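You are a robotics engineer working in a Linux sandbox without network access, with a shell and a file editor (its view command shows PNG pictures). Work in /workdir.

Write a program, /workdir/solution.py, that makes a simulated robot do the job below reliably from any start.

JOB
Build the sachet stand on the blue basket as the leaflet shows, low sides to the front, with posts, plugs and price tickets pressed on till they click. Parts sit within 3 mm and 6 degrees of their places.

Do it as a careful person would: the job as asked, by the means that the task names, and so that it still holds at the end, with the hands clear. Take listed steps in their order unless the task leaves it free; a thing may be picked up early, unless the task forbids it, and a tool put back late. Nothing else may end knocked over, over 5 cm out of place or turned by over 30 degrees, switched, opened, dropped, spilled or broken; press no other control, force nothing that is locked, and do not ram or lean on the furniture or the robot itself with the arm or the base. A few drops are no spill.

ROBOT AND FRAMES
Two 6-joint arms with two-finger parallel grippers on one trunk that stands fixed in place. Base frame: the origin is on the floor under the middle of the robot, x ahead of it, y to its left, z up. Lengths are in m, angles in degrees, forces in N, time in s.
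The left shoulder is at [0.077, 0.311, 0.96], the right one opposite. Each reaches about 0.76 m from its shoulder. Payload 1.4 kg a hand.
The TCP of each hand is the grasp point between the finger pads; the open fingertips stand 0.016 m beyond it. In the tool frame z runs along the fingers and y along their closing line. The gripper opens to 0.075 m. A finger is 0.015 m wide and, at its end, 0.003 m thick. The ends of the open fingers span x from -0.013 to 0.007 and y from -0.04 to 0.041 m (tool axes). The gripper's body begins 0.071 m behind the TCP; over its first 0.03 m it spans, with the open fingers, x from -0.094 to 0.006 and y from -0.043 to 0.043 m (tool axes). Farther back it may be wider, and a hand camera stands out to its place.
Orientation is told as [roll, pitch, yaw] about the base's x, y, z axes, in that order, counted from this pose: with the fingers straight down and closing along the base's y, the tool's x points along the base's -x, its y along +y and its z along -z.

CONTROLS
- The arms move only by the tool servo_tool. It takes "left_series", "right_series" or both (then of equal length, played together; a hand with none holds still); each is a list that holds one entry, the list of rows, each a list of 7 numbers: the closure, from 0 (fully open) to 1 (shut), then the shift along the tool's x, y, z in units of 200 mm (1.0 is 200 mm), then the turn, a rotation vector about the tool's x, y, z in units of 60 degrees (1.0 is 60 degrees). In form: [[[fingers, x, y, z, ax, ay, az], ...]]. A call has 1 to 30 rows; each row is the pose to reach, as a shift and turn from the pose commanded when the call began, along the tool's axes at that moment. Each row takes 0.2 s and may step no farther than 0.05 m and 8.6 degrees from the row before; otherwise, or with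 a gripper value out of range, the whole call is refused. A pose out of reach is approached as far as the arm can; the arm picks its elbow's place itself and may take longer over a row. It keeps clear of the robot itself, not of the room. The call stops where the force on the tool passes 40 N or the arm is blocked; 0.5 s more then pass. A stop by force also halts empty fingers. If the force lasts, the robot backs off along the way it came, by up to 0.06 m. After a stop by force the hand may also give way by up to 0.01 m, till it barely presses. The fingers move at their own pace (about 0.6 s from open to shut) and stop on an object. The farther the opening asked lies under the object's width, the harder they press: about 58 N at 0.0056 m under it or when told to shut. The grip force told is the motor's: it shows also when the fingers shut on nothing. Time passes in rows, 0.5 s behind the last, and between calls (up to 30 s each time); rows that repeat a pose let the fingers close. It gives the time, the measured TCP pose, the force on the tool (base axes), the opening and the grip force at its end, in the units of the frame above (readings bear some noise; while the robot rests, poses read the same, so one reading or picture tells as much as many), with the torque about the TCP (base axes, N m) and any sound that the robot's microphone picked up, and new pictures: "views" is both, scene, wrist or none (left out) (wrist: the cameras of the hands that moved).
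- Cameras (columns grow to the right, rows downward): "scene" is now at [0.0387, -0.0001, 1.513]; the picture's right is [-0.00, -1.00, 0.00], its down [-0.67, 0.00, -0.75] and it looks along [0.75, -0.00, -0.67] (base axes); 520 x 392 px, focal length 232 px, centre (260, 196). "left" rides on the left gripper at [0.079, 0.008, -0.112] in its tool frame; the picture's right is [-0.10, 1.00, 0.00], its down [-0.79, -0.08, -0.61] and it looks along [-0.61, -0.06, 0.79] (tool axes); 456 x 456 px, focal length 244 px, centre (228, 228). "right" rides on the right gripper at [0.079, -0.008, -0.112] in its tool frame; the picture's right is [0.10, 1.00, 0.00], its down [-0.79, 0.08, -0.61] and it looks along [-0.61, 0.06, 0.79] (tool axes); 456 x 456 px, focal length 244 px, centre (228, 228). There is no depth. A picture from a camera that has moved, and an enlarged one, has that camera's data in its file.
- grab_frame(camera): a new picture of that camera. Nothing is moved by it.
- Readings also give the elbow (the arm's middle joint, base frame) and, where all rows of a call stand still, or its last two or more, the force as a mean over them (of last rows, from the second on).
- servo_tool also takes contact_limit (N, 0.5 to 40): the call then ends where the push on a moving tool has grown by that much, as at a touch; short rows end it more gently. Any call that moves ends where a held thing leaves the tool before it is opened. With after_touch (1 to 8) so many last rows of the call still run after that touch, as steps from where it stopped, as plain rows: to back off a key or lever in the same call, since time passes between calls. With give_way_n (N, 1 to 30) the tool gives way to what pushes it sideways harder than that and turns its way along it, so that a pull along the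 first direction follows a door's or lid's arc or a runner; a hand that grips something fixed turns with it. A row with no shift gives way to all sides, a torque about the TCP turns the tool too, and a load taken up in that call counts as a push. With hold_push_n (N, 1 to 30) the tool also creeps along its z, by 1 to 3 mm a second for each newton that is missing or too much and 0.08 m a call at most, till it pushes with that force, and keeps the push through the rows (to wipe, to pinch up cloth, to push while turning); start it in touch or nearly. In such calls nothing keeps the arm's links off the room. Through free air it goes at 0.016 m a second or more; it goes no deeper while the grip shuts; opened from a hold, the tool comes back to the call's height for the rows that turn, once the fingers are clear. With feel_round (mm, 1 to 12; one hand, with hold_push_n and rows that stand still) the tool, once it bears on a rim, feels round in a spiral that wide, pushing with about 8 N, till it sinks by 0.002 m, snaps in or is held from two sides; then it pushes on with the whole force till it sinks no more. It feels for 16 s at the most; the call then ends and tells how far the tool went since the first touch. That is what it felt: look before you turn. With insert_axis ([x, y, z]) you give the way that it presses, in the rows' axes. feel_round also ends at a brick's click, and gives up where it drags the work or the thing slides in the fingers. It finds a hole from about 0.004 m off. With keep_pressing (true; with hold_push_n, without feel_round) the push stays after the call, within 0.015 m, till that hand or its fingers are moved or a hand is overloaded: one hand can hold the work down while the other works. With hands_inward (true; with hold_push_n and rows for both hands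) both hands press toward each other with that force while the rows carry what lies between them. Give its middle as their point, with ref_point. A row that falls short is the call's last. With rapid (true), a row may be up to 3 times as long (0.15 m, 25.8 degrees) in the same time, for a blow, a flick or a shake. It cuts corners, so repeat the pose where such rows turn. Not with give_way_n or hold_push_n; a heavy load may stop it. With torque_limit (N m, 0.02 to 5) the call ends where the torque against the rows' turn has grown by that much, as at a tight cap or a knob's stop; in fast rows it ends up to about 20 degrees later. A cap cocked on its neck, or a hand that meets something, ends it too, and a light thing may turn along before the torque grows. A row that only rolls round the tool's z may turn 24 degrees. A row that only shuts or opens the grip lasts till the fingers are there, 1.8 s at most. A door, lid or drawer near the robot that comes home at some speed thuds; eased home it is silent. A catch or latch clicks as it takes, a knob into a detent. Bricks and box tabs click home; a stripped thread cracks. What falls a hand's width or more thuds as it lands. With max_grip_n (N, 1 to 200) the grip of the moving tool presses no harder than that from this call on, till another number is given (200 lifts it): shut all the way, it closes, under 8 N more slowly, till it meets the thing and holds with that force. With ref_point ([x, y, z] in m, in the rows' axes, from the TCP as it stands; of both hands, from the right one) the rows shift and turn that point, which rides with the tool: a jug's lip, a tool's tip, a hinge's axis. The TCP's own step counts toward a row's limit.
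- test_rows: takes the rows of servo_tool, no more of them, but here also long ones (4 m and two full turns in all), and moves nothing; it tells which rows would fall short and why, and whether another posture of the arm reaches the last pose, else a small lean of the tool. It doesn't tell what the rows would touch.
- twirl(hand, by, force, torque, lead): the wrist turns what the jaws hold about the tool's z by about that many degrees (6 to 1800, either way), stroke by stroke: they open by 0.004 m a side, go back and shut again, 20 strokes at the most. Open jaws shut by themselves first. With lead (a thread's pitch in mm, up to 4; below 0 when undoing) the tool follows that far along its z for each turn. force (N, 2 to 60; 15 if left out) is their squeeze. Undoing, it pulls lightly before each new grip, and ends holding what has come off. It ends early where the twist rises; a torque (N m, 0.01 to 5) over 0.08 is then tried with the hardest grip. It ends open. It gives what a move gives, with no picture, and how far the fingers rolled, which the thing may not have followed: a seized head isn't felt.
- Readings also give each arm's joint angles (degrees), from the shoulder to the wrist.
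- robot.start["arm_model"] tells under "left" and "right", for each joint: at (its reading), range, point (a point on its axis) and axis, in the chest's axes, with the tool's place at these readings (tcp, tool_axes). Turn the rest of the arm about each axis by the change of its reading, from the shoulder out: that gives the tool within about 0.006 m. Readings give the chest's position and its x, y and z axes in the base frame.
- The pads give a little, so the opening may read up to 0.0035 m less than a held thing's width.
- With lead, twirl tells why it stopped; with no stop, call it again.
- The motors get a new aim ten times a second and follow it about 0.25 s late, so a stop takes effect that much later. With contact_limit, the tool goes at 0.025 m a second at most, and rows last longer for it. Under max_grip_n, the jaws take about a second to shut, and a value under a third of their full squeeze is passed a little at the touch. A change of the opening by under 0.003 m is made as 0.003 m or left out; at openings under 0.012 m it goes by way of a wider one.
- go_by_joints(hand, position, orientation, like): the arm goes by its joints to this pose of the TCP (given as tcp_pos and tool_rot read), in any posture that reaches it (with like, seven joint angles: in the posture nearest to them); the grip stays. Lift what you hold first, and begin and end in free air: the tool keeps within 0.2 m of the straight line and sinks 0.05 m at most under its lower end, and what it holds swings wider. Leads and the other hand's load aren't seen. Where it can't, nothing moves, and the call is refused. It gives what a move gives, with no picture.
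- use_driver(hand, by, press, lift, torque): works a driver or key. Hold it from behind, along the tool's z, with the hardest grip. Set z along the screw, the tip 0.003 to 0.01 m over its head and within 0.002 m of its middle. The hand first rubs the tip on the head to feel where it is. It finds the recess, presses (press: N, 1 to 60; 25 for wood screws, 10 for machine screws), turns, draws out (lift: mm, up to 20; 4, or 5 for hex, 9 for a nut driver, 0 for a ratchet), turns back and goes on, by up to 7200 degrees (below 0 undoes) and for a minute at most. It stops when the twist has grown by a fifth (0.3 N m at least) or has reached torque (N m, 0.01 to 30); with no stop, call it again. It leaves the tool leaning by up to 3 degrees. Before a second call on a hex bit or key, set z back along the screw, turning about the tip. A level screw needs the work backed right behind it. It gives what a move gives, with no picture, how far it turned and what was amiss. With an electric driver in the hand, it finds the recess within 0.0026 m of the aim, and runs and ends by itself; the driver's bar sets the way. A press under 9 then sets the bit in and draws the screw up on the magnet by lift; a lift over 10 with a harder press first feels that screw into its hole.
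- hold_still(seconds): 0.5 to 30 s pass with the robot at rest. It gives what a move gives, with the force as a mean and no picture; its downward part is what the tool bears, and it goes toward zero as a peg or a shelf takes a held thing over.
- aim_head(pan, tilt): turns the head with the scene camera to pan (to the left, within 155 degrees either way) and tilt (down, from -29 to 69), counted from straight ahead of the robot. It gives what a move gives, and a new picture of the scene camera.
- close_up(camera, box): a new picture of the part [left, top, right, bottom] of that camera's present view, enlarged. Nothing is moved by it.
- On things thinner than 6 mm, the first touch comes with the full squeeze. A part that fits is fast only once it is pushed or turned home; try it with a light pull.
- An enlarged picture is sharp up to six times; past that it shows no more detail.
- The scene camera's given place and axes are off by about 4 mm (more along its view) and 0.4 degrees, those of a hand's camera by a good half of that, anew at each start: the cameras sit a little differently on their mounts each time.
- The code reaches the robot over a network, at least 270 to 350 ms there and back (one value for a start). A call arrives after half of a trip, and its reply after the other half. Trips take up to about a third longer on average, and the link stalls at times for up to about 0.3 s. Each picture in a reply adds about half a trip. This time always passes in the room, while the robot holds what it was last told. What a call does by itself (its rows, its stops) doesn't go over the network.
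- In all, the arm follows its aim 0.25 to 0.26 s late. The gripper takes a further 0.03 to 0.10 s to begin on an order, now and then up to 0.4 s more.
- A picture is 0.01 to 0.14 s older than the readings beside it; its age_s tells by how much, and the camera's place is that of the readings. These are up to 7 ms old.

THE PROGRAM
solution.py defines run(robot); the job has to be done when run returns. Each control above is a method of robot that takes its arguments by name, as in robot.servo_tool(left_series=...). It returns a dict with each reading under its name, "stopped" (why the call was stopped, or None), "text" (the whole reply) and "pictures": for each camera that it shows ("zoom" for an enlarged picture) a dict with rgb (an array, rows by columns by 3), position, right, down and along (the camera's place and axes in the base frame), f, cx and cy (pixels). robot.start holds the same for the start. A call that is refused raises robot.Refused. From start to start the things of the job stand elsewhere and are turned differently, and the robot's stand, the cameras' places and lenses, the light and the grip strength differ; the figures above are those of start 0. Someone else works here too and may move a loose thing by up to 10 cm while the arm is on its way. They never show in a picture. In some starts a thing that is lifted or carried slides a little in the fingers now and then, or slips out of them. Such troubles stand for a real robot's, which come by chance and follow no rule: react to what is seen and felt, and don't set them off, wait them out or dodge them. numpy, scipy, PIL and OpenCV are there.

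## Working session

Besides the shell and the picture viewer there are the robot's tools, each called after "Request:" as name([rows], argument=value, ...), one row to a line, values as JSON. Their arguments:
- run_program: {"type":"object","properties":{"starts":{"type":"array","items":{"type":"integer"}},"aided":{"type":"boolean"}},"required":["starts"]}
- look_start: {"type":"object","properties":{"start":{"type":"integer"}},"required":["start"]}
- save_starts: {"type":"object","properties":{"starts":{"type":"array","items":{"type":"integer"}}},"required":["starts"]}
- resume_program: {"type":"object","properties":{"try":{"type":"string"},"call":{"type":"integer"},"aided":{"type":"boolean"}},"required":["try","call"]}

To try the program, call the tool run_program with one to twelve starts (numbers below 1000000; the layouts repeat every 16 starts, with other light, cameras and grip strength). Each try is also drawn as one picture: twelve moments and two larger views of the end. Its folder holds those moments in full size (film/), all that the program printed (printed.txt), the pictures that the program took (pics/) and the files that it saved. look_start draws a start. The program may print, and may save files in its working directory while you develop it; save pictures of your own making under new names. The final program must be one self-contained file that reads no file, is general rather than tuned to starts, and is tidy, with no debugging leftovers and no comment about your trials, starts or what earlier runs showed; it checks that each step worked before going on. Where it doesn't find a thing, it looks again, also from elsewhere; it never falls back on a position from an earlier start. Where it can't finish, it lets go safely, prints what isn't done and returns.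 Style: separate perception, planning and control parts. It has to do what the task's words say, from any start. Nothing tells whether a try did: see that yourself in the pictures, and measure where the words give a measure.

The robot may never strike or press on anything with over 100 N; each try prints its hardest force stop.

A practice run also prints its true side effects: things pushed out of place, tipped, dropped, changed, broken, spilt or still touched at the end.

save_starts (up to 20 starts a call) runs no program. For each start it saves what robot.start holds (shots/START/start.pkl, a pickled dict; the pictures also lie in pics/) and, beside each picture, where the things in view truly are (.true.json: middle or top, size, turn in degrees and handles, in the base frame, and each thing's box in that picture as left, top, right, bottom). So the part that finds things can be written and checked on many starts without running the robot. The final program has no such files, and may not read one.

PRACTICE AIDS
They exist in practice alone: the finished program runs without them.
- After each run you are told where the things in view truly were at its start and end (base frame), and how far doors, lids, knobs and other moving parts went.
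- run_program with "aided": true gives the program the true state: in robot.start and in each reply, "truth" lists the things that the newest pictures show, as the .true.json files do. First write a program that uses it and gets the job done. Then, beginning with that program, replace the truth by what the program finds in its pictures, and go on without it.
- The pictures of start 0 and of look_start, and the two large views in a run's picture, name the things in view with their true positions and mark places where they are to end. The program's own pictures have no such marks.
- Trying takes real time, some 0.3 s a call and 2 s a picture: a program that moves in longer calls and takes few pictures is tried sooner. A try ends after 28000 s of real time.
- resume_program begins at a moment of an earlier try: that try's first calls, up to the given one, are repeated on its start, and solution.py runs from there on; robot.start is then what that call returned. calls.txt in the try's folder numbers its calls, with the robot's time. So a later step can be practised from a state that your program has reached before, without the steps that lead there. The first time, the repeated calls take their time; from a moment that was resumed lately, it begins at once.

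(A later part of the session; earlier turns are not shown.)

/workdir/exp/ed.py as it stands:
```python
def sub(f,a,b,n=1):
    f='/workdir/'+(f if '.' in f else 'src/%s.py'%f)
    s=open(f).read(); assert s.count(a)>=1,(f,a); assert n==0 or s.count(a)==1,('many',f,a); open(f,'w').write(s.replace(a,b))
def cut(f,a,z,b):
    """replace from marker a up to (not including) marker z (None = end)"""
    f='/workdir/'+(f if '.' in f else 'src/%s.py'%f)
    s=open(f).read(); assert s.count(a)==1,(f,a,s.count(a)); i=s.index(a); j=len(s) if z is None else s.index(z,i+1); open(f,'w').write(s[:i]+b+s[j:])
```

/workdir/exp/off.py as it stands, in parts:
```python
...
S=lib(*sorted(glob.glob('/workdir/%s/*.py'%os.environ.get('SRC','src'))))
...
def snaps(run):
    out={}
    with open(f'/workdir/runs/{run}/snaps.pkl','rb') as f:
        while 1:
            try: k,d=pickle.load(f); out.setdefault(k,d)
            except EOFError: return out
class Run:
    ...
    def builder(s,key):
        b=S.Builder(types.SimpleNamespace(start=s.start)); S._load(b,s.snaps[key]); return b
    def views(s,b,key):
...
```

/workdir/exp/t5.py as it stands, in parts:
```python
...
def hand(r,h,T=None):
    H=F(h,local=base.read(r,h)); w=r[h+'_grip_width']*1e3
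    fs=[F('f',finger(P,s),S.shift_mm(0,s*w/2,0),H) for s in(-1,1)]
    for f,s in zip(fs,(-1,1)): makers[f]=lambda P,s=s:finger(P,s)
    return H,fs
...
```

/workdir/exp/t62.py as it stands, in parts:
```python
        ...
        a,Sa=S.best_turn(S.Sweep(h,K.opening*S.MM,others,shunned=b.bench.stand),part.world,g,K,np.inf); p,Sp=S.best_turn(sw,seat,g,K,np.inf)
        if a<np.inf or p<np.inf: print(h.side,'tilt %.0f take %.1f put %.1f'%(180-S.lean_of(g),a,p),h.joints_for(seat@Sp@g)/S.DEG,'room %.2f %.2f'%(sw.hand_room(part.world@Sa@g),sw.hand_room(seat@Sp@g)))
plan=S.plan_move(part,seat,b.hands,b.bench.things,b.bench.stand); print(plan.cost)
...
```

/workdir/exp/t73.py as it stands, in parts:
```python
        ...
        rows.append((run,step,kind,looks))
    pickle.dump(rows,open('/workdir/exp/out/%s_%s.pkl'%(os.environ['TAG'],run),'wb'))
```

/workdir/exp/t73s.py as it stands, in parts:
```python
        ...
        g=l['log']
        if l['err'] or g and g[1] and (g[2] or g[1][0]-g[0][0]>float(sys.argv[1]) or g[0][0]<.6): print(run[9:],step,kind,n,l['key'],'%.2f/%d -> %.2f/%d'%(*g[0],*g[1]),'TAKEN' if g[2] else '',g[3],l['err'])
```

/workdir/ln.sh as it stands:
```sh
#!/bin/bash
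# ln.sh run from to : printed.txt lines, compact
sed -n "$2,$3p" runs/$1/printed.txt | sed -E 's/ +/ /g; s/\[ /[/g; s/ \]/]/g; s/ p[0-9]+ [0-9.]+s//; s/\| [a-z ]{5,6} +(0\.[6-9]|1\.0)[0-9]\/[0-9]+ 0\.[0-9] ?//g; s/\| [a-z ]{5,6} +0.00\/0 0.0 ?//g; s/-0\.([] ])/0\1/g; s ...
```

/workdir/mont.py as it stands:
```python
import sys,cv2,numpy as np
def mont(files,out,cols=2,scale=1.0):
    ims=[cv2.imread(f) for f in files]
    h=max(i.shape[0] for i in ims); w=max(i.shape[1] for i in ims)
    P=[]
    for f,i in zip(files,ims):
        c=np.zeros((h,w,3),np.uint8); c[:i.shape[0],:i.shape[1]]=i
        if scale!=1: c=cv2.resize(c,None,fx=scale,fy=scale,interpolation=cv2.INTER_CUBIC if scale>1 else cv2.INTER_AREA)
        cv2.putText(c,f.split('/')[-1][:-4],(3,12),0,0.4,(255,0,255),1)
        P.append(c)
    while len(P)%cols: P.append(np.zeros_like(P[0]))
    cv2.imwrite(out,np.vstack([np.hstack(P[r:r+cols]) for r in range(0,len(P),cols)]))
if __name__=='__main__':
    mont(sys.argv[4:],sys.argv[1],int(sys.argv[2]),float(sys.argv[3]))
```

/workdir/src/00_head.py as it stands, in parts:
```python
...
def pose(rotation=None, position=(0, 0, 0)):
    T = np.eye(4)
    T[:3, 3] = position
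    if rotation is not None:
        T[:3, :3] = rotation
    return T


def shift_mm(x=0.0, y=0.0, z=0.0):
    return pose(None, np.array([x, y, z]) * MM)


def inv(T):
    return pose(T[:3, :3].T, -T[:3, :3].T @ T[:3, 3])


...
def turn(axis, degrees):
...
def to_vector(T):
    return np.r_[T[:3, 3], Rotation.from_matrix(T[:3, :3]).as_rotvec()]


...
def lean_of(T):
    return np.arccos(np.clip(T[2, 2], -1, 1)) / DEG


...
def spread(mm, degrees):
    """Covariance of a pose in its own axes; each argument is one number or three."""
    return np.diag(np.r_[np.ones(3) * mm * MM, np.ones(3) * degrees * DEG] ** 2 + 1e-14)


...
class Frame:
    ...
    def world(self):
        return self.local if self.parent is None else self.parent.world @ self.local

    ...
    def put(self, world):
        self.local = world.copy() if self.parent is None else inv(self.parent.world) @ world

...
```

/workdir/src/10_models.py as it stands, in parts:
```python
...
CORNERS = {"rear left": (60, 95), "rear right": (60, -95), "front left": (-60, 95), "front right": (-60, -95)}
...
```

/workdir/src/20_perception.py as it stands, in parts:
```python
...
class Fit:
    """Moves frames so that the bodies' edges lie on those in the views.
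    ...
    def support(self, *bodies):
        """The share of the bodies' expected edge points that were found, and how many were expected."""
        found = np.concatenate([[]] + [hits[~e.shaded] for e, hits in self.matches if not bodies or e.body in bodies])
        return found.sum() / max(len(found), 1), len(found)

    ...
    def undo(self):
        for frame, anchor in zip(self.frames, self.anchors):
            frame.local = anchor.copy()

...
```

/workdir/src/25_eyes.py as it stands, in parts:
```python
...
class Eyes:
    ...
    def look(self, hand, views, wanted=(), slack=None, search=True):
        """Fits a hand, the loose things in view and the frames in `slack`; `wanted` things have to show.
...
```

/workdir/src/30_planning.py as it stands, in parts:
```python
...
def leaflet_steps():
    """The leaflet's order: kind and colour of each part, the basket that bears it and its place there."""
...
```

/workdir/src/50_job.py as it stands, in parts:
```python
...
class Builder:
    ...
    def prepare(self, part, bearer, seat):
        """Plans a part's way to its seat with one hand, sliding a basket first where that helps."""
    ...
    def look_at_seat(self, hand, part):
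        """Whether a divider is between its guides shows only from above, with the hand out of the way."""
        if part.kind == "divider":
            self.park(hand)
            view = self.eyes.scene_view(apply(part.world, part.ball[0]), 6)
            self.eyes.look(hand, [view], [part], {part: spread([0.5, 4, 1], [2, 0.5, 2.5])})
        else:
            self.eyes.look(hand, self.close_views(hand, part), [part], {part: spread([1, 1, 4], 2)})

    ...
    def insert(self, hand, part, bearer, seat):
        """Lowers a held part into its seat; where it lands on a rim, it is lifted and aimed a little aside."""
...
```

```bash
cd /workdir && ./py mont.py /tmp/m.png 2 0.9 runs/034_start83/fit116.jpg runs/034_start83/fit180.jpg runs/034_start87/fit113.jpg runs/034_start87/fit144.jpg; cat exp/off.py; grep -n -A12 "def divider" src/10_models.py
```

```text
"""offline replay helpers"""
from tools import *
import sys,os
np.set_printoptions(suppress=True,precision=2,linewidth=200)
S=lib(*sorted(glob.glob('/workdir/%s/*.py'%os.environ.get('SRC','src'))))
_dev=open('/workdir/dev.py').read()
import textwrap
exec(textwrap.dedent(_dev[_dev.index('    def _dump(b)'):_dev.index('    _init0 =')]),S.__dict__)
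OLD=lib(*sorted(glob.glob('/workdir/bak/src_014/[012]*.py')))
def _restore(h):
    if len(h.state)==24: return h._believe(h.state)
    o=OLD.Hand.__new__(OLD.Hand); o.side=h.side; o.state=h.state; T=o.pose_at(h.q)
    h._believe(np.r_[o._terms(h.q)@o.state[:15],np.zeros(6),o.state[15:18],0,0,0,o.state[18:],0,0,0]); h.covariance=np.diag((S.Hand.SIGMA*.05)**2)
S._restore=_restore
def snaps(run):
    out={}
    with open(f'/workdir/runs/{run}/snaps.pkl','rb') as f:
        while 1:
            try: k,d=pickle.load(f); out.setdefault(k,d)
            except EOFError: return out
class Run:
    def __init__(s,run):
        s.run=run; s.start,s.log=pickle.load(open(f'/workdir/runs/{run}/log.pkl','rb')); s.snaps=snaps(run)
        files=[f for f in sorted(glob.glob(f'/workdir/runs/{run}/pics/*.png'),key=lambda f:int(os.path.basename(f).split('_')[0])) if '/000_' not in f]
        calls=[n for n,(a,kw,r) in enumerate(s.log) if r['pictures']]
        s.files=dict(zip(calls,files)); s.ok=len(files)==len(calls)
    def pic(s,n):
        p=dict(list(s.log[n][2]['pictures'].values())[0]); p['rgb']=cv2.imread(s.files[n])[:,:,::-1].copy(); return p
    def builder(s,key):
        b=S.Builder(types.SimpleNamespace(start=s.start)); S._load(b,s.snaps[key]); return b
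    def views(s,b,key):
        n=s.snaps[key]['call']-1; out=[]; hand=None
        while n in s.files:
            cam=s.log[n][1].get('camera','scene'); p=s.pic(n)
            if cam=='scene': out.insert(0,S.View(p,b.eyes.camera,b.eyes.gain))
            else: hand=b.hands[S.HANDS.index(cam)]; out.insert(0,S.View(p,hand.camera,hand.gain))
            n-=1
        return hand,out
48:def divider():
49-    return [box(both(57.5), both(1.5), (0, 30), "white"), box(both(24), both(1.5), (30, 52), "white")]
50-
51-
52-def header():
53-    """Its top may glare, and is not traced."""
54-    solids = [box(both(2), both(88), (21.5, 62), "yellow"), box(both(2), both(88), (62, 62.6), "yellow", False)]
55-    for y in both(95):
56-        solids += lathe([(4, 0), (6, 2), (6, PEG), (8, PEG), (8, 63)], "yellow", 0, y)
57-        solids.append(Round(0, y, (8, 63), (5, 66), "yellow", False))
58-    return solids
59-
60-
--
69:def divider_rack():
70-    rails = [box(both(40), (y + side * 2, y + side * 8), (8, 20), "wood") for y in (-40, 0, 40) for side in (-1, 1)]
71-    return [box(both(45), both(60), (0, 8), "wood")] + rails
72-
73-
74-def plug_rack():
75-    return [box(both(22), both(42), (0, 21), "wood")]
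76-
77-
78-def header_rack():
79-    return [box(both(16), both(112), (0, 21), "wood")]
80-
81-
```

View /tmp/m.png

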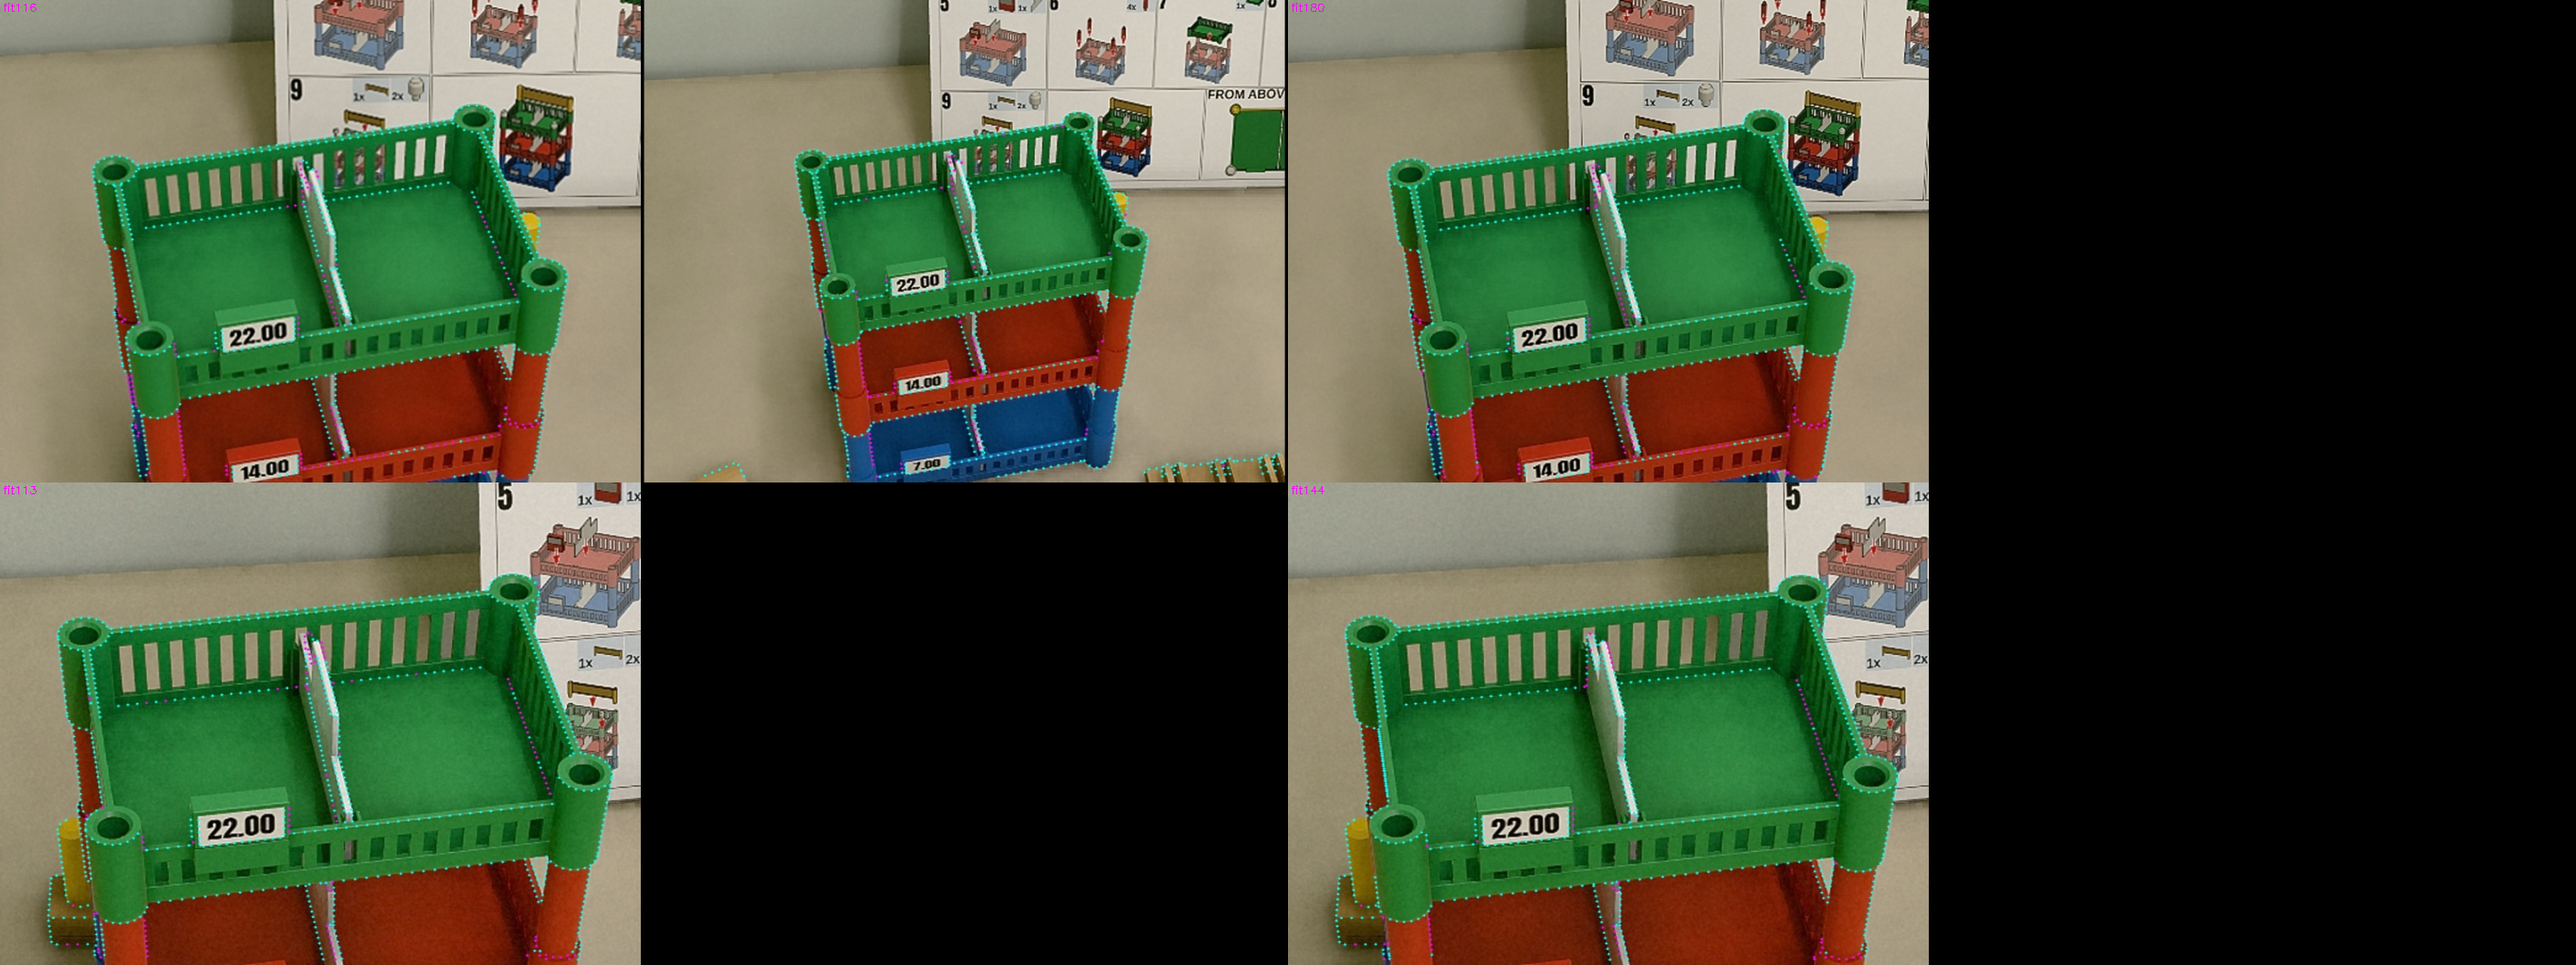

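```bash
cd /workdir && cat > exp/t98.py <<'EOF'
"""divider head check: seated hypothesis against a free one"""
from off import *
import re
steps=list(S.leaflet_steps())
for run in sys.argv[1:]:
    R=Run(run); step=0; keys=list(R.snaps)
    for key in keys:
        if key.startswith('step'): step=int(key[4:])
        if not key.startswith('fit') or steps[step][0]!='divider': continue
        n=R.snaps[key]['call']-1
        if n not in R.files or R.log[n][1].get('camera')!='scene' or (n-1 in R.files and R.log[n-1][1].get('camera','scene')!='scene'): continue
        b=R.builder(key); _,views=R.views(b,key); B=b.bench.baskets[steps[step][2]]
        parts=[t for t in b.bench.things if t.kind=='divider' and t.parent is B]
        if not parts: continue
        part=parts[0]; seat=part.local.copy()
        try: fit=b.eyes.look(b.hands[0],views[-1:],[],{part:S.spread(0.4,0.4)})
        except S.Trouble as t: print(run,key,t); continue
        a=fit.support(part); v0=S.to_vector(S.inv(seat)@part.local)*np.repeat([1e3,57.3],3)
        fit.undo(); w=S.Fit(fit.views,fit.bodies,fit.scene,fit.loose|{part:S.spread([0.5,4,1],[2,.5,2.5])}).run().run()
        v=S.to_vector(S.inv(seat)@part.local)*np.repeat([1e3,57.3],3)
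        print(run[9:],step,key,'%.2f/%d'%a,np.round(v0[[1,3,5]],1),'-> %.2f/%d'%w.support(part),np.round(v[[1,3,5]],1))
EOF
./py exp/t98.py $(ls runs | grep ^034) & ./py exp/t98.py $(ls runs | grep ^033) > /tmp/b.txt; wait; cat /tmp/b.txt
```

```text
77 1 fit032 1.00/75 [ 0.4  0.1 -0. ] -> 1.00/76 [ 0.5  0.2 -0. ]
77 8 fit080 0.97/80 [ 0.1 -0.1 -0.2] -> 0.99/81 [ 0.1 -0.1 -0.2]
77 15 fit155 0.99/85 [ 0.  -0.  -0.1] -> 0.99/72 [-0.  -0.1 -0. ]
78 1 fit032 0.92/66 [-0.2  0.3  0. ] -> 0.89/66 [-0.1  0.4  0. ]
78 8 fit074 0.91/74 [ 0.   0.1 -0.1] -> 0.93/73 [ 0.1  0.1 -0.1]
78 15 fit123 0.80/80 [-0.  -0.1 -0.1] -> 0.84/77 [-2.7 -2.9 -1.5]
79 1 fit027 0.91/67 [-0.2  0.1 -0. ] -> 0.88/43 [-0.3 -0.  -0.1]
79 8 fit070 0.93/59 [-0.2  0.1 -0. ] -> 0.91/46 [-0.2  0.1 -0. ]
79 15 fit112 0.85/72 [ 0.1 -0.1 -0.3] -> 0.86/76 [ 0.1 -0.1 -0.3]
80 1 fit029 1.00/52 [ 0.1 -0.1 -0.1] -> 1.00/52 [ 0.1 -0.2 -0.2]
80 8 fit077 1.00/54 [ 0.1 -0.1 -0.2] -> 1.00/54 [ 0.1 -0.1 -0.2]
80 15 fit121 0.98/50 [-0.1 -0.  -0.2] -> 0.97/36 [-0.2 -0.2 -0.3]
81 1 fit030 0.83/48 [-0.2  0.   0. ] -> 0.89/44 [-0.6 -0.3 -0.1]
81 8 fit104 0.88/76 [ 0.3 -0.1 -0.1] -> 0.87/76 [ 0.4 -0.1 -0.1]
81 15 fit148 0.70/83 [-0.3 -0.   0.1] -> 0.64/55 [-0.3 -0.   0.1]
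81 15 fit149 0.71/63 [-0.3 -0.   0. ] -> 0.67/42 [-0.4 -0.1  0.1]
82 1 fit030 0.94/64 [ 0.   0.3 -0.1] -> 0.94/64 [ 0.1  0.5 -0.2]
82 8 fit077 0.96/67 [ 0.1  0.1 -0.1] -> 0.96/68 [ 0.2  0.1 -0.2]
82 15 fit128 0.89/71 [-0.1 -0.  -0. ] -> 0.89/71 [-0.1 -0.  -0. ]
83 1 fit027 0.89/57 [ 0.2 -0.1 -0.1] -> 0.89/57 [ 0.2 -0.1 -0.2]
83 8 fit071 0.90/61 [-0.1 -0.1 -0.1] -> 0.90/61 [-0.2 -0.3 -0.1]
83 15 fit115 0.58/67 [ 0.2 -0.2 -0.2] -> 0.67/67 [-2.2 -2.7 -1.5]
83 15 fit116 0.76/50 [ 0.1 -0.2 -0.2] -> 0.76/50 [ 0.1 -0.3 -0.2]
83 15 fit132 0.75/67 [-0.2 -0.  -0.1] -> 0.69/65 [-2.7 -2.8 -1.5]
83 15 fit148 0.76/67 [-0.3 -0.1 -0.1] -> 0.77/65 [-2.9 -3.  -1.4]
83 15 fit164 0.75/67 [-0.1 -0.1 -0.1] -> 0.77/65 [-2.7 -2.9 -1.4]
83 15 fit180 0.75/67 [ 0.2 -0.1 -0.2] -> 0.72/65 [-2.2 -2.7 -1.5]
84 1 fit027 0.95/59 [ 0.1  0.2 -0.1] -> 0.95/59 [ 0.2  0.4 -0.1]
84 8 fit076 0.97/62 [ 0.2  0.2 -0. ] -> 0.97/62 [ 0.3  0.3 -0. ]
84 15 fit125 0.94/63 [ 0.1  0.1 -0.1] -> 0.93/60 [ 0.2  0.2 -0.2]
85 1 fit030 0.93/68 [ 0.  0. -0.] -> 0.91/70 [ 0.1  0.1 -0. ]
85 8 fit078 0.94/69 [-0.1  0.1  0. ] -> 0.96/69 [-0.1  0.1  0. ]
85 15 fit124 0.89/54 [ 0.1 -0.  -0.1] -> 0.87/47 [-0.  -0.1 -0.1]
86 1 fit028 0.97/68 [ 0.2  0.  -0.1] -> 0.97/68 [ 0.3  0.1 -0.1]
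86 8 fit082 0.96/73 [-0.3 -0.1 -0.2] -> 0.96/73 [-0.3 -0.2 -0.2]
86 15 fit138 0.96/74 [-0.1 -0.1 -0.1] -> 0.96/74 [-0.1 -0.2 -0.1]
87 1 fit029 0.93/69 [ 0.  -0.  -0.2] -> 0.94/69 [ 0.  -0.  -0.3]
87 8 fit071 0.93/73 [-0.3 -0.  -0. ] -> 0.92/73 [-0.3 -0.  -0. ]
87 15 fit113 0.68/78 [ 0.  -0.1 -0.2] -> 0.79/75 [-2.6 -2.9 -1.6]
87 15 fit129 0.68/77 [-0.1 -0.1 -0.3] -> 0.69/65 [-2.  -2.1 -1.4]
87 15 fit144 0.61/66 [ 0.  -0.  -0.1] -> 0.78/49 [-0.  -0.  -0.2]
88 1 fit027 0.96/67 [-0.3  0.1  0. ] -> 0.90/42 [-0.4  0.1 -0. ]
88 8 fit069 0.94/67 [-0.2  0.2  0.1] -> 0.93/67 [-0.2  0.3  0.1]
88 15 fit111 0.86/73 [-0.2  0.1 -0.1] -> 0.84/73 [-0.3  0.  -0.1]
160 1 fit050 0.94/54 [ 0.2 -0.  -0.1] -> 0.96/54 [ 0.3  0.1 -0.2]
163 1 fit043 0.91/64 [-0.   0.  -0.1] -> 0.91/64 [-0.   0.  -0.1]
166 1 fit052 0.96/56 [-0.2  0.  -0.1] -> 0.96/56 [-0.2  0.  -0.1]
168 1 fit052 0.98/44 [-0.1  0.  -0.1] -> 0.97/34 [-0.4 -0.3 -0.1]
169 1 fit047 0.98/44 [-0.   0.1  0.2] -> 0.97/37 [-0.4 -0.4  0.2]
```

```bash
cd /workdir && cat > exp/t99.py <<'EOF'
"""divider head check with a wrong seat: how much better is the free fit?"""
from off import *
steps=list(S.leaflet_steps())
offs=[S.shift_mm(0,6.5,0),S.shift_mm(0,-6.5,0)]+[S.shift_mm(0,y,0)@S.pose(S.turn('z',a)) for y in (3.3,-3.3) for a in (3.3,-3.3)]
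for run in sys.argv[1:]:
    R=Run(run); step=0; seen=set()
    for key in R.snaps:
        if key.startswith('step'): step=int(key[4:])
        if not key.startswith('fit') or steps[step][0]!='divider' or step in seen: continue
        n=R.snaps[key]['call']-1
        if n not in R.files or R.log[n][1].get('camera')!='scene' or (n-1 in R.files and R.log[n-1][1].get('camera','scene')!='scene'): continue
        out=[]; seen.add(step)
        for off in offs:
            b=R.builder(key); _,views=R.views(b,key); B=b.bench.baskets[steps[step][2]]
            part=[t for t in b.bench.things if t.kind=='divider' and t.parent is B][0]; seat=part.local.copy(); part.local=off@seat
            try: fit=b.eyes.look(b.hands[0],views[-1:],[],{part:S.spread(0.3,0.3)})
            except S.Trouble as t: out.append('TR'); continue
            a=fit.support(part)
            fit.undo(); w=S.Fit(fit.views,fit.bodies,fit.scene,fit.loose|{part:S.spread([0.5,4,.5],[.7,.5,2.5])}).run().run()
            v=S.to_vector(S.inv(seat)@part.local)*np.repeat([1e3,57.3],3)
            out.append('%.2f>%.2f%s'%(a[0],w.support(part)[0],'*' if np.abs(v).max()>1 else ' '))
        print(run[9:],'%2d'%step,*out)
EOF
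./py exp/t99.py $(ls runs | grep ^034 | head -6) > /tmp/a.txt & ./py exp/t99.py $(ls runs | grep ^034 | tail -6) > /tmp/b.txt; wait; cat /tmp/a.txt /tmp/b.txt
```

```text
77  1 0.00>1.00  0.00>1.00  0.37>1.00* 0.41>1.00  0.26>1.00* 0.15>1.00 
77  8 0.00>0.98  0.11>0.98  0.29>0.99* 0.35>0.99  0.19>0.99* 0.15>0.98 
77 15 0.00>0.99  0.14>0.99  0.15>0.96* 0.34>0.99  0.24>0.95* 0.13>0.99 
78  1 0.02>0.91  0.10>0.91  0.10>0.91  0.22>0.91  0.43>0.91  0.36>0.89 
78  8 0.04>0.92  0.07>0.91  0.11>0.93  0.27>0.91  0.25>0.92  0.19>0.92 
78 15 0.10>0.81  0.23>0.79  0.16>0.80  0.12>0.80  0.15>0.79  0.28>0.81 
79  1 0.00>0.91  0.03>0.89  0.09>0.88  0.20>0.91  0.24>0.91  0.33>0.88 
79  8 0.00>0.93  0.08>0.93  0.14>0.93  0.22>0.93  0.30>0.93  0.19>0.93 
79 15 0.01>0.85  0.37>0.84  0.25>0.85  0.24>0.83  0.28>0.85  0.33>0.84 
80  1 0.02>1.00  0.04>1.00  0.31>1.00  0.43>1.00  0.22>1.00  0.19>1.00 
80  8 0.04>1.00  0.00>1.00  0.30>1.00  0.40>1.00  0.20>1.00  0.16>1.00 
80 15 0.02>0.98  0.00>0.98  0.18>0.98  0.32>0.98  0.32>0.98  0.18>0.98 
81  1 0.07>0.91  0.16>0.89  0.24>0.91  0.22>0.89  0.33>0.89  0.44>0.89 
81  8 0.07>0.88  0.19>0.88  0.28>0.87  0.27>0.88  0.25>0.87  0.21>0.88 
81 15 0.02>0.71  0.15>0.67  0.15>0.70  0.12>0.70  0.14>0.72  0.38>0.61 
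82  1 0.00>0.92  0.03>0.92  0.12>0.94  0.42>0.92  0.32>0.92  0.24>0.94 
82  8 0.00>0.96  0.04>0.96  0.09>0.96  0.25>0.94  0.27>0.97  0.15>0.96 
82 15 0.00>0.89  0.06>0.89  0.11>0.91  0.18>0.90  0.34>0.90  0.20>0.91 
83  1 0.00>0.89  0.09>0.91  0.25>0.93  0.28>0.89  0.35>0.89  0.37>0.94 
83  8 0.00>0.90  0.20>0.90  0.14>0.90  0.21>0.90  0.33>0.90  0.30>0.90 
83 15 0.01>0.66* 0.40>0.68* 0.23>0.60  0.11>0.66* 0.26>0.65* 0.42>0.65*
84  1 0.00>0.95  0.02>0.95  0.17>0.95  0.31>0.95  0.32>0.95  0.32>0.95 
84  8 0.00>0.97  0.00>0.97  0.16>0.97  0.29>0.97  0.29>0.97  0.23>0.97 
84 15 0.00>0.94  0.06>0.94  0.12>0.93  0.25>0.92  0.29>0.94  0.28>0.93 
85  1 0.01>0.91  0.03>0.91  0.23>0.93  0.28>0.93  0.41>0.94  0.28>0.93 
85  8 0.00>0.96  0.01>0.96  0.20>0.95  0.28>0.96  0.30>0.94  0.13>0.97 
85 15 0.01>0.87  0.22>0.88  0.23>0.88  0.23>0.90  0.27>0.87  0.33>0.87 
86  1 0.00>0.97  0.04>0.97  0.28>0.97  0.36>0.97  0.25>0.97  0.33>0.97 
86  8 0.00>0.96  0.03>0.97  0.08>0.97  0.19>0.94  0.25>0.96  0.27>0.97 
86 15 0.00>0.96  0.04>0.96  0.16>0.96  0.24>0.96  0.28>0.96  0.16>0.96 
87  1 0.00>0.93  0.04>0.94  0.26>0.94  0.26>0.94  0.47>0.93  0.26>0.94 
87  8 0.00>0.92  0.03>0.92  0.17>0.94  0.21>0.92  0.35>0.92  0.26>0.94 
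87 15 0.04>0.82  0.37>0.78  0.25>0.77  0.16>0.72  0.33>0.75  0.33>0.80 
88  1 0.00>0.94  0.06>0.94  0.19>0.94  0.24>0.94  0.33>0.94  0.42>0.94 
88  8 0.00>0.94  0.06>0.93  0.12>0.91  0.22>0.94  0.30>0.91  0.21>0.94 
88 15 0.00>0.86  0.20>0.86  0.14>0.85  0.16>0.86  0.36>0.86  0.49>0.85 
```

```bash
cd /workdir && cat > /tmp/e1.py <<'EOF'
import sys; sys.path.insert(0,'/workdir/exp')
from ed import *
sub('50_job','''            self.eyes.look(hand, [view], [part], {part: spread([0.5, 4, 1], [2, 0.5, 2.5])})
''','''            if self.eyes.look(hand, [view], slack={part: spread(0.3, 0.3)}).support(part)[0] < 0.56:
                self.eyes.look(hand, [view], [part], {part: spread([0.5, 4, 0.5], [1, 0.5, 2.5])})
''')
EOF
./py /tmp/e1.py; cat src/30_planning.py
```

```text
# ======================================================================================
# Planning
# ======================================================================================

Plan = namedtuple("Plan", "cost hand kind grasp source_turn seat_turn")
Slide = namedtuple("Slide", "cost handle goal plan")
Relay = namedtuple("Relay", "first meeting second")
NO_PLAN = Plan(np.inf, None, None, None, None, None)
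NO_SLIDE = Slide(np.inf, None, None, None)
EASY_MOVE, HARD_MOVE = 6.0, 32.0


def cheapest(options):
    return min(options, key=lambda option: option[0])


def pinch(point, heading, tilt, beyond):
    """Tool pose on a part, with `point` of the part between the pads, `beyond` mm past the TCP."""
    return pose(tool_axes(heading, tilt), np.array(point) * MM) @ shift_mm(0, 0, -beyond)


def grasps(kind):
    """Ways to hold a kind of part, each with a cost."""
    for tilt in range(20, 73, 4):
        cost = (tilt / 40) ** 2
        if kind == "post":
            yield cost, pinch((0, 0, 55), 0, tilt, 4)
        elif kind == "plug":
            yield cost, pinch((0, 0, 25), 0, tilt, 10)
        elif kind == "ticket":
            yield cost, pinch((0, 0, 28), 0, tilt, 9)
        elif kind == "divider":
            yield cost, pinch((0, 0, 44), 0, tilt, 5)
        elif kind == "basket":
            for x, y in itertools.product((0, -15, -30), both(95)):
                yield cost - x / 15, pinch((x, y, 35), 0, tilt, 5)
        elif kind == "header":
            for end, heading, more in itertools.product(both(1), range(5, 61, 5), (0, 2)):
                past_axis = (8 * np.sin(heading * DEG) - 1.8) / np.cos(heading * DEG)
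                yield (cost + (55 - heading) ** 2 / 120,
                       pinch((0, 95 * end, 58), -heading * end, tilt + more, 16 - 0.8 * past_axis))
        else:
            yield cost, pinch((0, 0, 0), 0, tilt, 10)


def standing_off(kind, T, mm):
    """A tool pose backed away from a grasp: first along the fingers, as far as the kind needs it, then upward."""
    return shift_mm(0, 0, max(mm - kind.back, 0)) @ T @ shift_mm(0, 0, -min(mm, kind.back))


class Sweep:
    """An arm with its hand at some opening and what it carries, as points that have to keep clear of bodies.

    The obstacles that ride on the thing `shunned` are given a wider berth.
    """

    def __init__(self, hand, opening, obstacles, carried=(), shunned=None):
        self.hand, self.obstacles = hand, obstacles
        self.shunned = [body for body in obstacles if body.root is shunned]
        jaws = [np.vstack([jaw.skin, jaw.corners[:4] + (0, 0, 3.7 * MM)]) + (0, k * opening / 2, 0)
                for jaw, k in zip(hand.fingers, both(1))]
        rest = [apply(inv(hand.world) @ body.world, body.skin) for body in (hand, hand.camera, *carried)]
        self.points = np.vstack(jaws + rest)
        self.margins = np.minimum(3 * MM + 0.08 * np.linalg.norm(self.points, axis=1), 12 * MM)

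    def hand_room(self, T):
        """The hand's least clearance at a pose, as a share of the margin wished for."""
        points = apply(T, self.points)
        gaps = [points[:, 2] - TABLE_Z, clearance(points, self.obstacles), clearance(points, self.shunned) - 12 * MM]
        return (gaps / self.margins).min()

    def room(self, T):
        places = self.hand.links_at(self.hand.joints_for(T))
        points = np.vstack([apply(place, link.skin[::5]) for link, place in zip(self.hand.links, places)][1:])
        gap = min(points[:, 2].min() - TABLE_Z, clearance(points, self.obstacles).min())
        return min(self.hand_room(T), gap / (15 * MM))

    def passes(self, route, wanted):
        """Whether a route of joint positions keeps the wanted room."""
        stations = np.vstack([np.linspace(a, b, 2 + int(np.abs(b - a) @ LEVERS / (2 * DEG)))[1:]
                              for a, b in zip(route, route[1:])])
        return all(self.room(self.hand.pose_at(q)) >= wanted for q in np.random.default_rng(0).permutation(stations))


def strain(hand, T):
    """Cost of a posture: it grows near the joints' limits and as the wrist turns aside."""
    q = hand.joints_for(T)
    room = joint_room(q)
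    return np.inf if room < 10 else (max(50 - room, 0) / 16) ** 2 + (q[4] / (40 * DEG)) ** 2 + max(22 - room, 0) / 2


def elbow_bend(hand, T):
    """The least bend of the elbow, in degrees, on the last of the way down to a pose."""
    return min(hand.joints_for(shift_mm(0, 0, rise) @ T)[2] for rise in (0, 25)) / DEG


def seating_strain(hand, T):
    """Cost of a posture for fine work, which an arm does badly with its elbow nearly straight."""
    return strain(hand, T) + max(50 - elbow_bend(hand, T), 0) / 3


def best_turn(sweep, place, grasp, kind, limit, judge=strain):
    """Cost and turn of the best among a part's like-looking turns for the hand to be at a place."""
    turns = [pose(turn("z", angle)) for angle in range(0, 360, kind.symmetry) if limit > 0]
    best = (np.inf, np.eye(4))
    for cost, k in sorted((judge(sweep.hand, place @ S @ grasp), k) for k, S in enumerate(turns)):
        if cost >= min(best[0], limit):
            break
        way = [standing_off(kind, place @ turns[k] @ grasp, mm) for mm in (0, 20, kind.overlap + 28)]
        if joint_room(sweep.hand.joints_for(way[-1])) > 6 and sweep.hand_room(way[0]) > 0.15:
            room = min(map(sweep.room, way))
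            if room > 0.15:
                best = cheapest([best, (cost + 8 * max(1.2 - room, 0) ** 2, turns[k])])
    return best


def plan_move(part, seat, hands, things, stand, limit=np.inf):
    """The best hand and grasp for taking a part to a seat, if it costs less than `limit`."""
    kind, best = KINDS[part.kind], NO_PLAN
    others = [thing for thing in things if not thing.rides_on(part)]
    if part.root in hands:
        hand, grasp = part.root, inv(part.world) @ part.root.world
        cost, seat_turn = best_turn(Sweep(hand, kind.opening * MM, others), seat, grasp, kind, limit, seating_strain)
        return Plan(cost, hand, kind, grasp, np.eye(4), seat_turn) if cost < limit else NO_PLAN
    for hand in hands:
        at_source = Sweep(hand, kind.opening * MM, others, shunned=None if part.root is stand else stand)
        at_seat, on_part = (Sweep(hand, kind.opening * MM, bodies) for bodies in (others, [part]))
        for cost, grasp in grasps(part.kind):
            taking, source_turn = best_turn(at_source, part.world, grasp, kind, limit - cost)
            if cost + taking < limit and on_part.hand_room(part.world @ grasp @ shift_mm(0, 0, -4)) > 0.15:
                putting, seat_turn = best_turn(at_seat, seat, grasp, kind, limit - cost - taking, seating_strain)
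                if cost + taking + putting < limit:
                    limit = cost + taking + putting
                    best = Plan(limit, hand, kind, grasp, source_turn, seat_turn)
    return best


def spare_grasps(kind):
    """Ways to pinch a fallen part from all sides, each with a cost and the handling that goes with it."""
    closing = {"x": turn("z", 90), "y": np.eye(3), "z": turn("x", 90)}
    ever_shallower = ((0, 0, 10), (2, 0, 13), (2, 0, 16.5), (7.5, 0, 16.5))
    for point, axis, width in SPARE_HOLDS.get(kind, []):
        handling = KINDS[kind]._replace(width=width, opening=width + 14, overlap=20, back=15)
        for (k, on_pad), angle, roll in itertools.product(enumerate(ever_shallower), range(0, 360, 10), (0, 180)):
            axes = closing[axis] @ turn("y", angle) @ turn("z", roll)
            yield 3 * k, handling, pose(axes, np.array(point) * MM) @ inv(shift_mm(*on_pad))


def plan_pinches(part, hands, things, limit=HARD_MOVE):
    """The plans for picking up a part as it lies, the best first."""
    plans = []
    for hand, (cost, handling, grasp) in itertools.product(hands, spare_grasps(part.kind)):
        if handling.symmetry < 360 or cost + strain(hand, part.world @ grasp) < limit:
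            sweep = Sweep(hand, handling.opening * MM, things)
            taking, source_turn = best_turn(sweep, part.world, grasp, handling, limit - cost)
            if taking < np.inf:
                plans.append(Plan(cost + taking, hand, handling, grasp, source_turn, None))
    return sorted(plans, key=lambda plan: plan.cost)


def plan_relay(part, firsts, seat, hands, things):
    """How one hand picks up a part by one of the plans `firsts` and holds it out to the other, or None."""
    kind, others = KINDS[part.kind], [thing for thing in things if thing is not part]
    seconds = {hand: [] for hand in hands}
    for giver, taker in itertools.permutations(hands):
        at_seat = Sweep(taker, kind.opening * MM, others)
        for cost, grasp in grasps(part.kind):
            putting, seat_turn = best_turn(at_seat, seat, grasp, kind, np.inf, seating_strain)
            if putting < np.inf:
                seconds[giver].append(Plan(cost + putting, taker, kind, grasp, None, seat_turn))
    for first in [plan for plan in firsts if seconds[plan.hand]][:30]:
        with first.hand.imagined():
            relay = plan_meeting(first, seconds[first.hand], others)
        if relay:
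            return relay
    return None


def plan_meeting(first, seconds, things):
    """Finds a pose in the air at which a part held by the plan `first` can be taken by one of `seconds`."""
    giver, opening, options = first.hand, first.kind.opening * MM, []
    poses = [pose(R, (0.4, 0, 1.08)) for R in Rotation.random(1500, 0).as_matrix()]
    poses = [(cost, T) for T in poses if (cost := strain(giver, T @ first.grasp)) < 8]
    giver.moved(giver.joints_for(rest_pose(giver.side)), opening)
    for second, angle in itertools.product(seconds, range(0, 360, max(first.kind.symmetry, 45))):
        second = second._replace(source_turn=pose(turn("z", angle)))
        hold, sweep = second.source_turn @ second.grasp, Sweep(second.hand, second.kind.opening * MM, giver.bodies)
        room = sweep.hand_room(giver.world @ inv(first.grasp) @ hold)
        for cost, T in poses if room > 0.4 else []:
            cost += second.cost + 8 * max(1.2 - room, 0) ** 2 + strain(second.hand, T @ hold)
            options += [(cost, T, hold, second)] * bool(cost < 40)
    for _, T, hold, second in sorted(options, key=lambda option: option[0])[:200]:
        giver.moved(giver.joints_for(T @ first.grasp), opening)
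        way = [T @ hold @ shift_mm(0, 0, -mm) for mm in (25, 70)]
        sweep = Sweep(second.hand, second.kind.opening * MM, things + giver.bodies)
        rooms = [Sweep(giver, opening, things).room(giver.world), 2 * sweep.room(way[0]), sweep.room(way[1])]
        if joint_room(second.hand.joints_for(way[1])) > 10 and min(rooms) > 1:
            return Relay(first, T, second)
    return None


def lookouts(hands, place, things):
    """Hands and poses from which their cameras have a free view of a place from different sides."""
    for hand, side in itertools.product(hands if place[1] > 0 else hands[::-1], both(1)):
        sweep, bearing = Sweep(hand, hand.width, things), np.arctan2(*(place - ARM_BASE[hand.side])[1::-1]) / DEG
        for tilt, aside, mm in itertools.product((28, 8, 40), (35, 15, 5), (250, 330)):
            sight = pose(tool_axes(bearing + side * aside, tilt), place) @ shift_mm(0.28 * mm, 0, -0.96 * mm)
            T = sight @ pose(None, -hand.camera.local[:3, 3])
            free = clearance(np.linspace(place, sight[:3, 3], 120)[20:], things).min() > 1.5 * MM
            if free and joint_room(hand.joints_for(T)) > 15 and sweep.room(T) > 1.5:
                yield hand, T
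                break


def plan_slide(basket, goal, hands, bench):
    """The best hold for sliding a basket, with all that it bears, to a goal on the table."""
    start, best = basket.world, NO_SLIDE
    others = [thing for thing in bench.things if not thing.rides_on(basket)]
    free = [hand for hand in hands if not bench.group(hand)]
    for handle, hand in itertools.product(bench.handles(basket), free):
        kind = KINDS[handle.kind]
        before, after = (Sweep(hand, kind.opening * MM, things) for things in (bench.things, others))
        for cost, grasp in grasps(handle.kind):
            taking, S = best_turn(before, handle.world, grasp, kind, best.cost - cost)
            first, last = (T @ handle.local @ S @ grasp for T in (start, goal))
            cost += taking + strain(hand, last)
            if cost < best.cost:
                room = min(map(after.room, (between(first, last, 0.5), last, standing_off(kind, last, 30))))
                cost += 8 * max(1.2 - room, 0) ** 2 if room > 0.3 else np.inf
                best = cheapest([best, Slide(cost, handle, goal, Plan(cost, hand, kind, grasp, S, S))])
    return best


def free_places(basket, things):
    """Places on the table to which a basket can slide, with a cost, the nearest first."""
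    start, others = basket.world, [thing for thing in things if not thing.rides_on(basket)]
    skin = np.vstack([apply(inv(start) @ t.world, t.skin[::3]) for t in things if t.rides_on(basket)])
    moves = itertools.product(range(-120, 16, 15), range(-160, 161, 20))
    for x, y in sorted(moves, key=lambda move: np.hypot(*move))[1:]:
        way = [shift_mm(k * x, k * y) @ start for k in (0.5, 1.0)]
        if all(clearance(apply(T, skin), others).min() > 8 * MM for T in way):
            yield 3 + np.hypot(x, y) / 25, way[-1]


def free_spot(sweep):
    """The nearest pose, leaning no more than now, at which a hand or what it holds all but touches the bare table."""
    hand, options = sweep.hand, []
    for share, x, y in itertools.product((0, 0.5, 1), range(420, 721, 30), range(-540, 541, 30)):
        T = pose(between(hand.world, rest_pose(hand.side), share)[:3, :3], (x * MM, y * MM, 0))
        T[2, 3] = TABLE_Z + MM - apply(T, sweep.points)[:, 2].min()
        options.append((share + np.linalg.norm((T - hand.world)[:3, 3]), T))
    for _, T in sorted(options, key=lambda option: option[0]):
        if strain(hand, T) < 12 and clearance(apply(T, sweep.points), sweep.obstacles).min() > 12 * MM:
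            if sweep.room(shift_mm(0, 0, 70) @ T) > 1:
                return T
    raise Trouble("there is no free spot on the table")


def plan_help(baskets, best_plan, hands, bench, limit, least=EASY_MOVE):
    """A slide of one of the baskets after which `best_plan` finds a move that costs less than `limit`.

    No move is expected to cost less than `least`.
    """
    options = []
    for basket in baskets:
        for cost, goal in free_places(basket, bench.things):
            to_spend = min([limit] + [option[0] + 0.5 for option in options]) - cost
            if to_spend > least:
                with basket.imagined_at(goal):
                    options.append((cost + best_plan(to_spend).cost, basket, goal))
    for cost, basket, goal in sorted(options, key=lambda option: option[0]):
        slide = plan_slide(basket, goal, hands, bench) if cost < limit else NO_SLIDE
        if slide.handle:
            return slide
    return NO_SLIDE


def plan_route(sweep, goal):
    """Joint positions that lead a hand to a pose with as much room as can be had, or None."""
    hand, ends = sweep.hand, (sweep.hand.world, goal)

    def aside(T, height, back):
        home = unit((ARM_BASE[hand.side] - T[:3, 3]) * (1, 1, 0))
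        return hand.joints_for(pose(None, back * home + max(height - T[2, 3], 0) * UP) @ T)

    top, first, last = max(T[2, 3] for T in ends), hand.q, hand.joints_for(goal)
    routes = [[first, last]]
    for rise, *backs in itertools.product((-0.08, 0, 0.03, 0.07, 0.13, 0.2), (0, 0.06, 0.15), (0, 0.06, 0.15)):
        vias = [aside(T, top + rise, back) for T, back in zip(ends, backs)]
        if min(map(joint_room, vias)) > 5:
            routes.append([first, *vias, last])
    routes.sort(key=lambda route: np.linalg.norm(np.diff(route, axis=0), axis=1).sum())
    most = min(1.8, *map(sweep.room, ends))
    for wanted in (most - 0.2, min(most - 0.3, 0.6)):
        route = next((route for route in routes if sweep.passes(route, wanted)), None)
        route = route or winding_route(sweep, first, last, wanted)
        if route:
            return route
    return None


def winding_route(sweep, first, last, wanted):
    """A route found by growing a random tree from each of its ends till the two meet, or None."""
    random, trees = np.random.default_rng(0), ([[first]], [[last]])

    def nearest(tree, q):
        return min(tree, key=lambda branch: np.abs(branch[-1] - q) @ LEVERS)

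    for k in range(600):
        aim = first + random.uniform() * (last - first) + random.normal(size=6) * 8 * DEG / LEVERS
        branch = nearest(trees[k % 2], aim)
        q = branch[-1] + (aim - branch[-1]) * min(1, random.uniform(4, 25) * DEG / (np.abs(aim - branch[-1]) @ LEVERS))
        if joint_room(q) > 5 and sweep.passes([branch[-1], q], wanted):
            trees[k % 2].append(branch + [q])
            head, tail = (nearest(tree, q) for tree in trees)
            if sweep.passes([head[-1], tail[-1]], wanted):
                return head + tail[::-1]
    return None


def rest_pose(side):
    return pose(tool_axes(0, 15), (0.29, 0.45 if side == "left" else -0.45, 1.0))


def viewing_pose(side):
    """Where a hand overlooks the kit while the head's camera sees its fingers from the side."""
    way = 1 if side == "left" else -1
    return pose(tool_axes(-15 * way, 8), (0.42, 0.22 * way - 0.03, 0.91))


def leaflet_steps():
    """The leaflet's order: kind and colour of each part, the basket that bears it and its place there."""
    for below, colour in zip((None, *TIERS), TIERS):
        if below:
            yield "basket", colour, below, (0, 0, TIER)
        yield "ticket", colour, colour, (-60, TICKET_LEFT, LOW_RIM - CLIP)
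        yield "divider", "white", colour, (0, 0, FLOOR)
        if colour != TIERS[-1]:
            for corner in ("rear right", "front right", "rear left", "front left"):
                yield "post", colour, colour, (*CORNERS[corner], RIM - PEG)
    yield "header", "yellow", TIERS[-1], (60, 0, RIM - PEG)
    for corner in ("front left", "front right"):
        yield "plug", "white", TIERS[-1], (*CORNERS[corner], RIM - PEG)
```

```bash
cd /workdir && cat > exp/t100.py <<'EOF'
"""header plan with and without the plugs on the stand"""
from off import *
import time
steps=list(S.leaflet_steps())
for run in sys.argv[1:]:
    R=Run(run); out=[]
    for plugs in (0,1):
        b=R.builder('step16'); B=b.bench.baskets['green']
        part=[t for t in b.bench.things if t.kind=='header'][0]; seat=S.shift_mm(60,0,S.RIM-S.PEG)
        if plugs:
            for p,c in zip([t for t in b.bench.things if t.kind=='plug'],("front left","front right")): p.parent,p.local=B,S.shift_mm(*S.CORNERS[c],S.RIM-S.PEG)
        was=b.bench.stand.world.copy()
        b.slide=lambda s: s.handle.parent.put(s.goal)
        plan=b.prepare(part,B,seat)
        out.append('%5.1f %-5s %-12s'%(plan.cost,plan.hand and plan.hand.side,np.round((b.bench.stand.world-was)[:2,3]*1e3).astype(int).tolist())+(' tilt %.0f'%(180-S.lean_of(plan.grasp)) if plan.hand else ''))
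    print(run,*out,flush=True)
EOF
./py exp/t100.py $(ls runs | grep ^034) > /tmp/a.txt & ./py exp/t100.py $(ls runs | grep ^027) > /tmp/b.txt; wait; cat /tmp/a.txt /tmp/b.txt; n=$(grep -n "=== step 16" runs/034_start85/printed.txt | head -1 | cut -d: -f1); ./ln.sh 034_start85 $n $((n+36))
```

```text
Still running in the background as job /tmp/bash_jobs.1000/81ae514b1037 (pid 9062).
```

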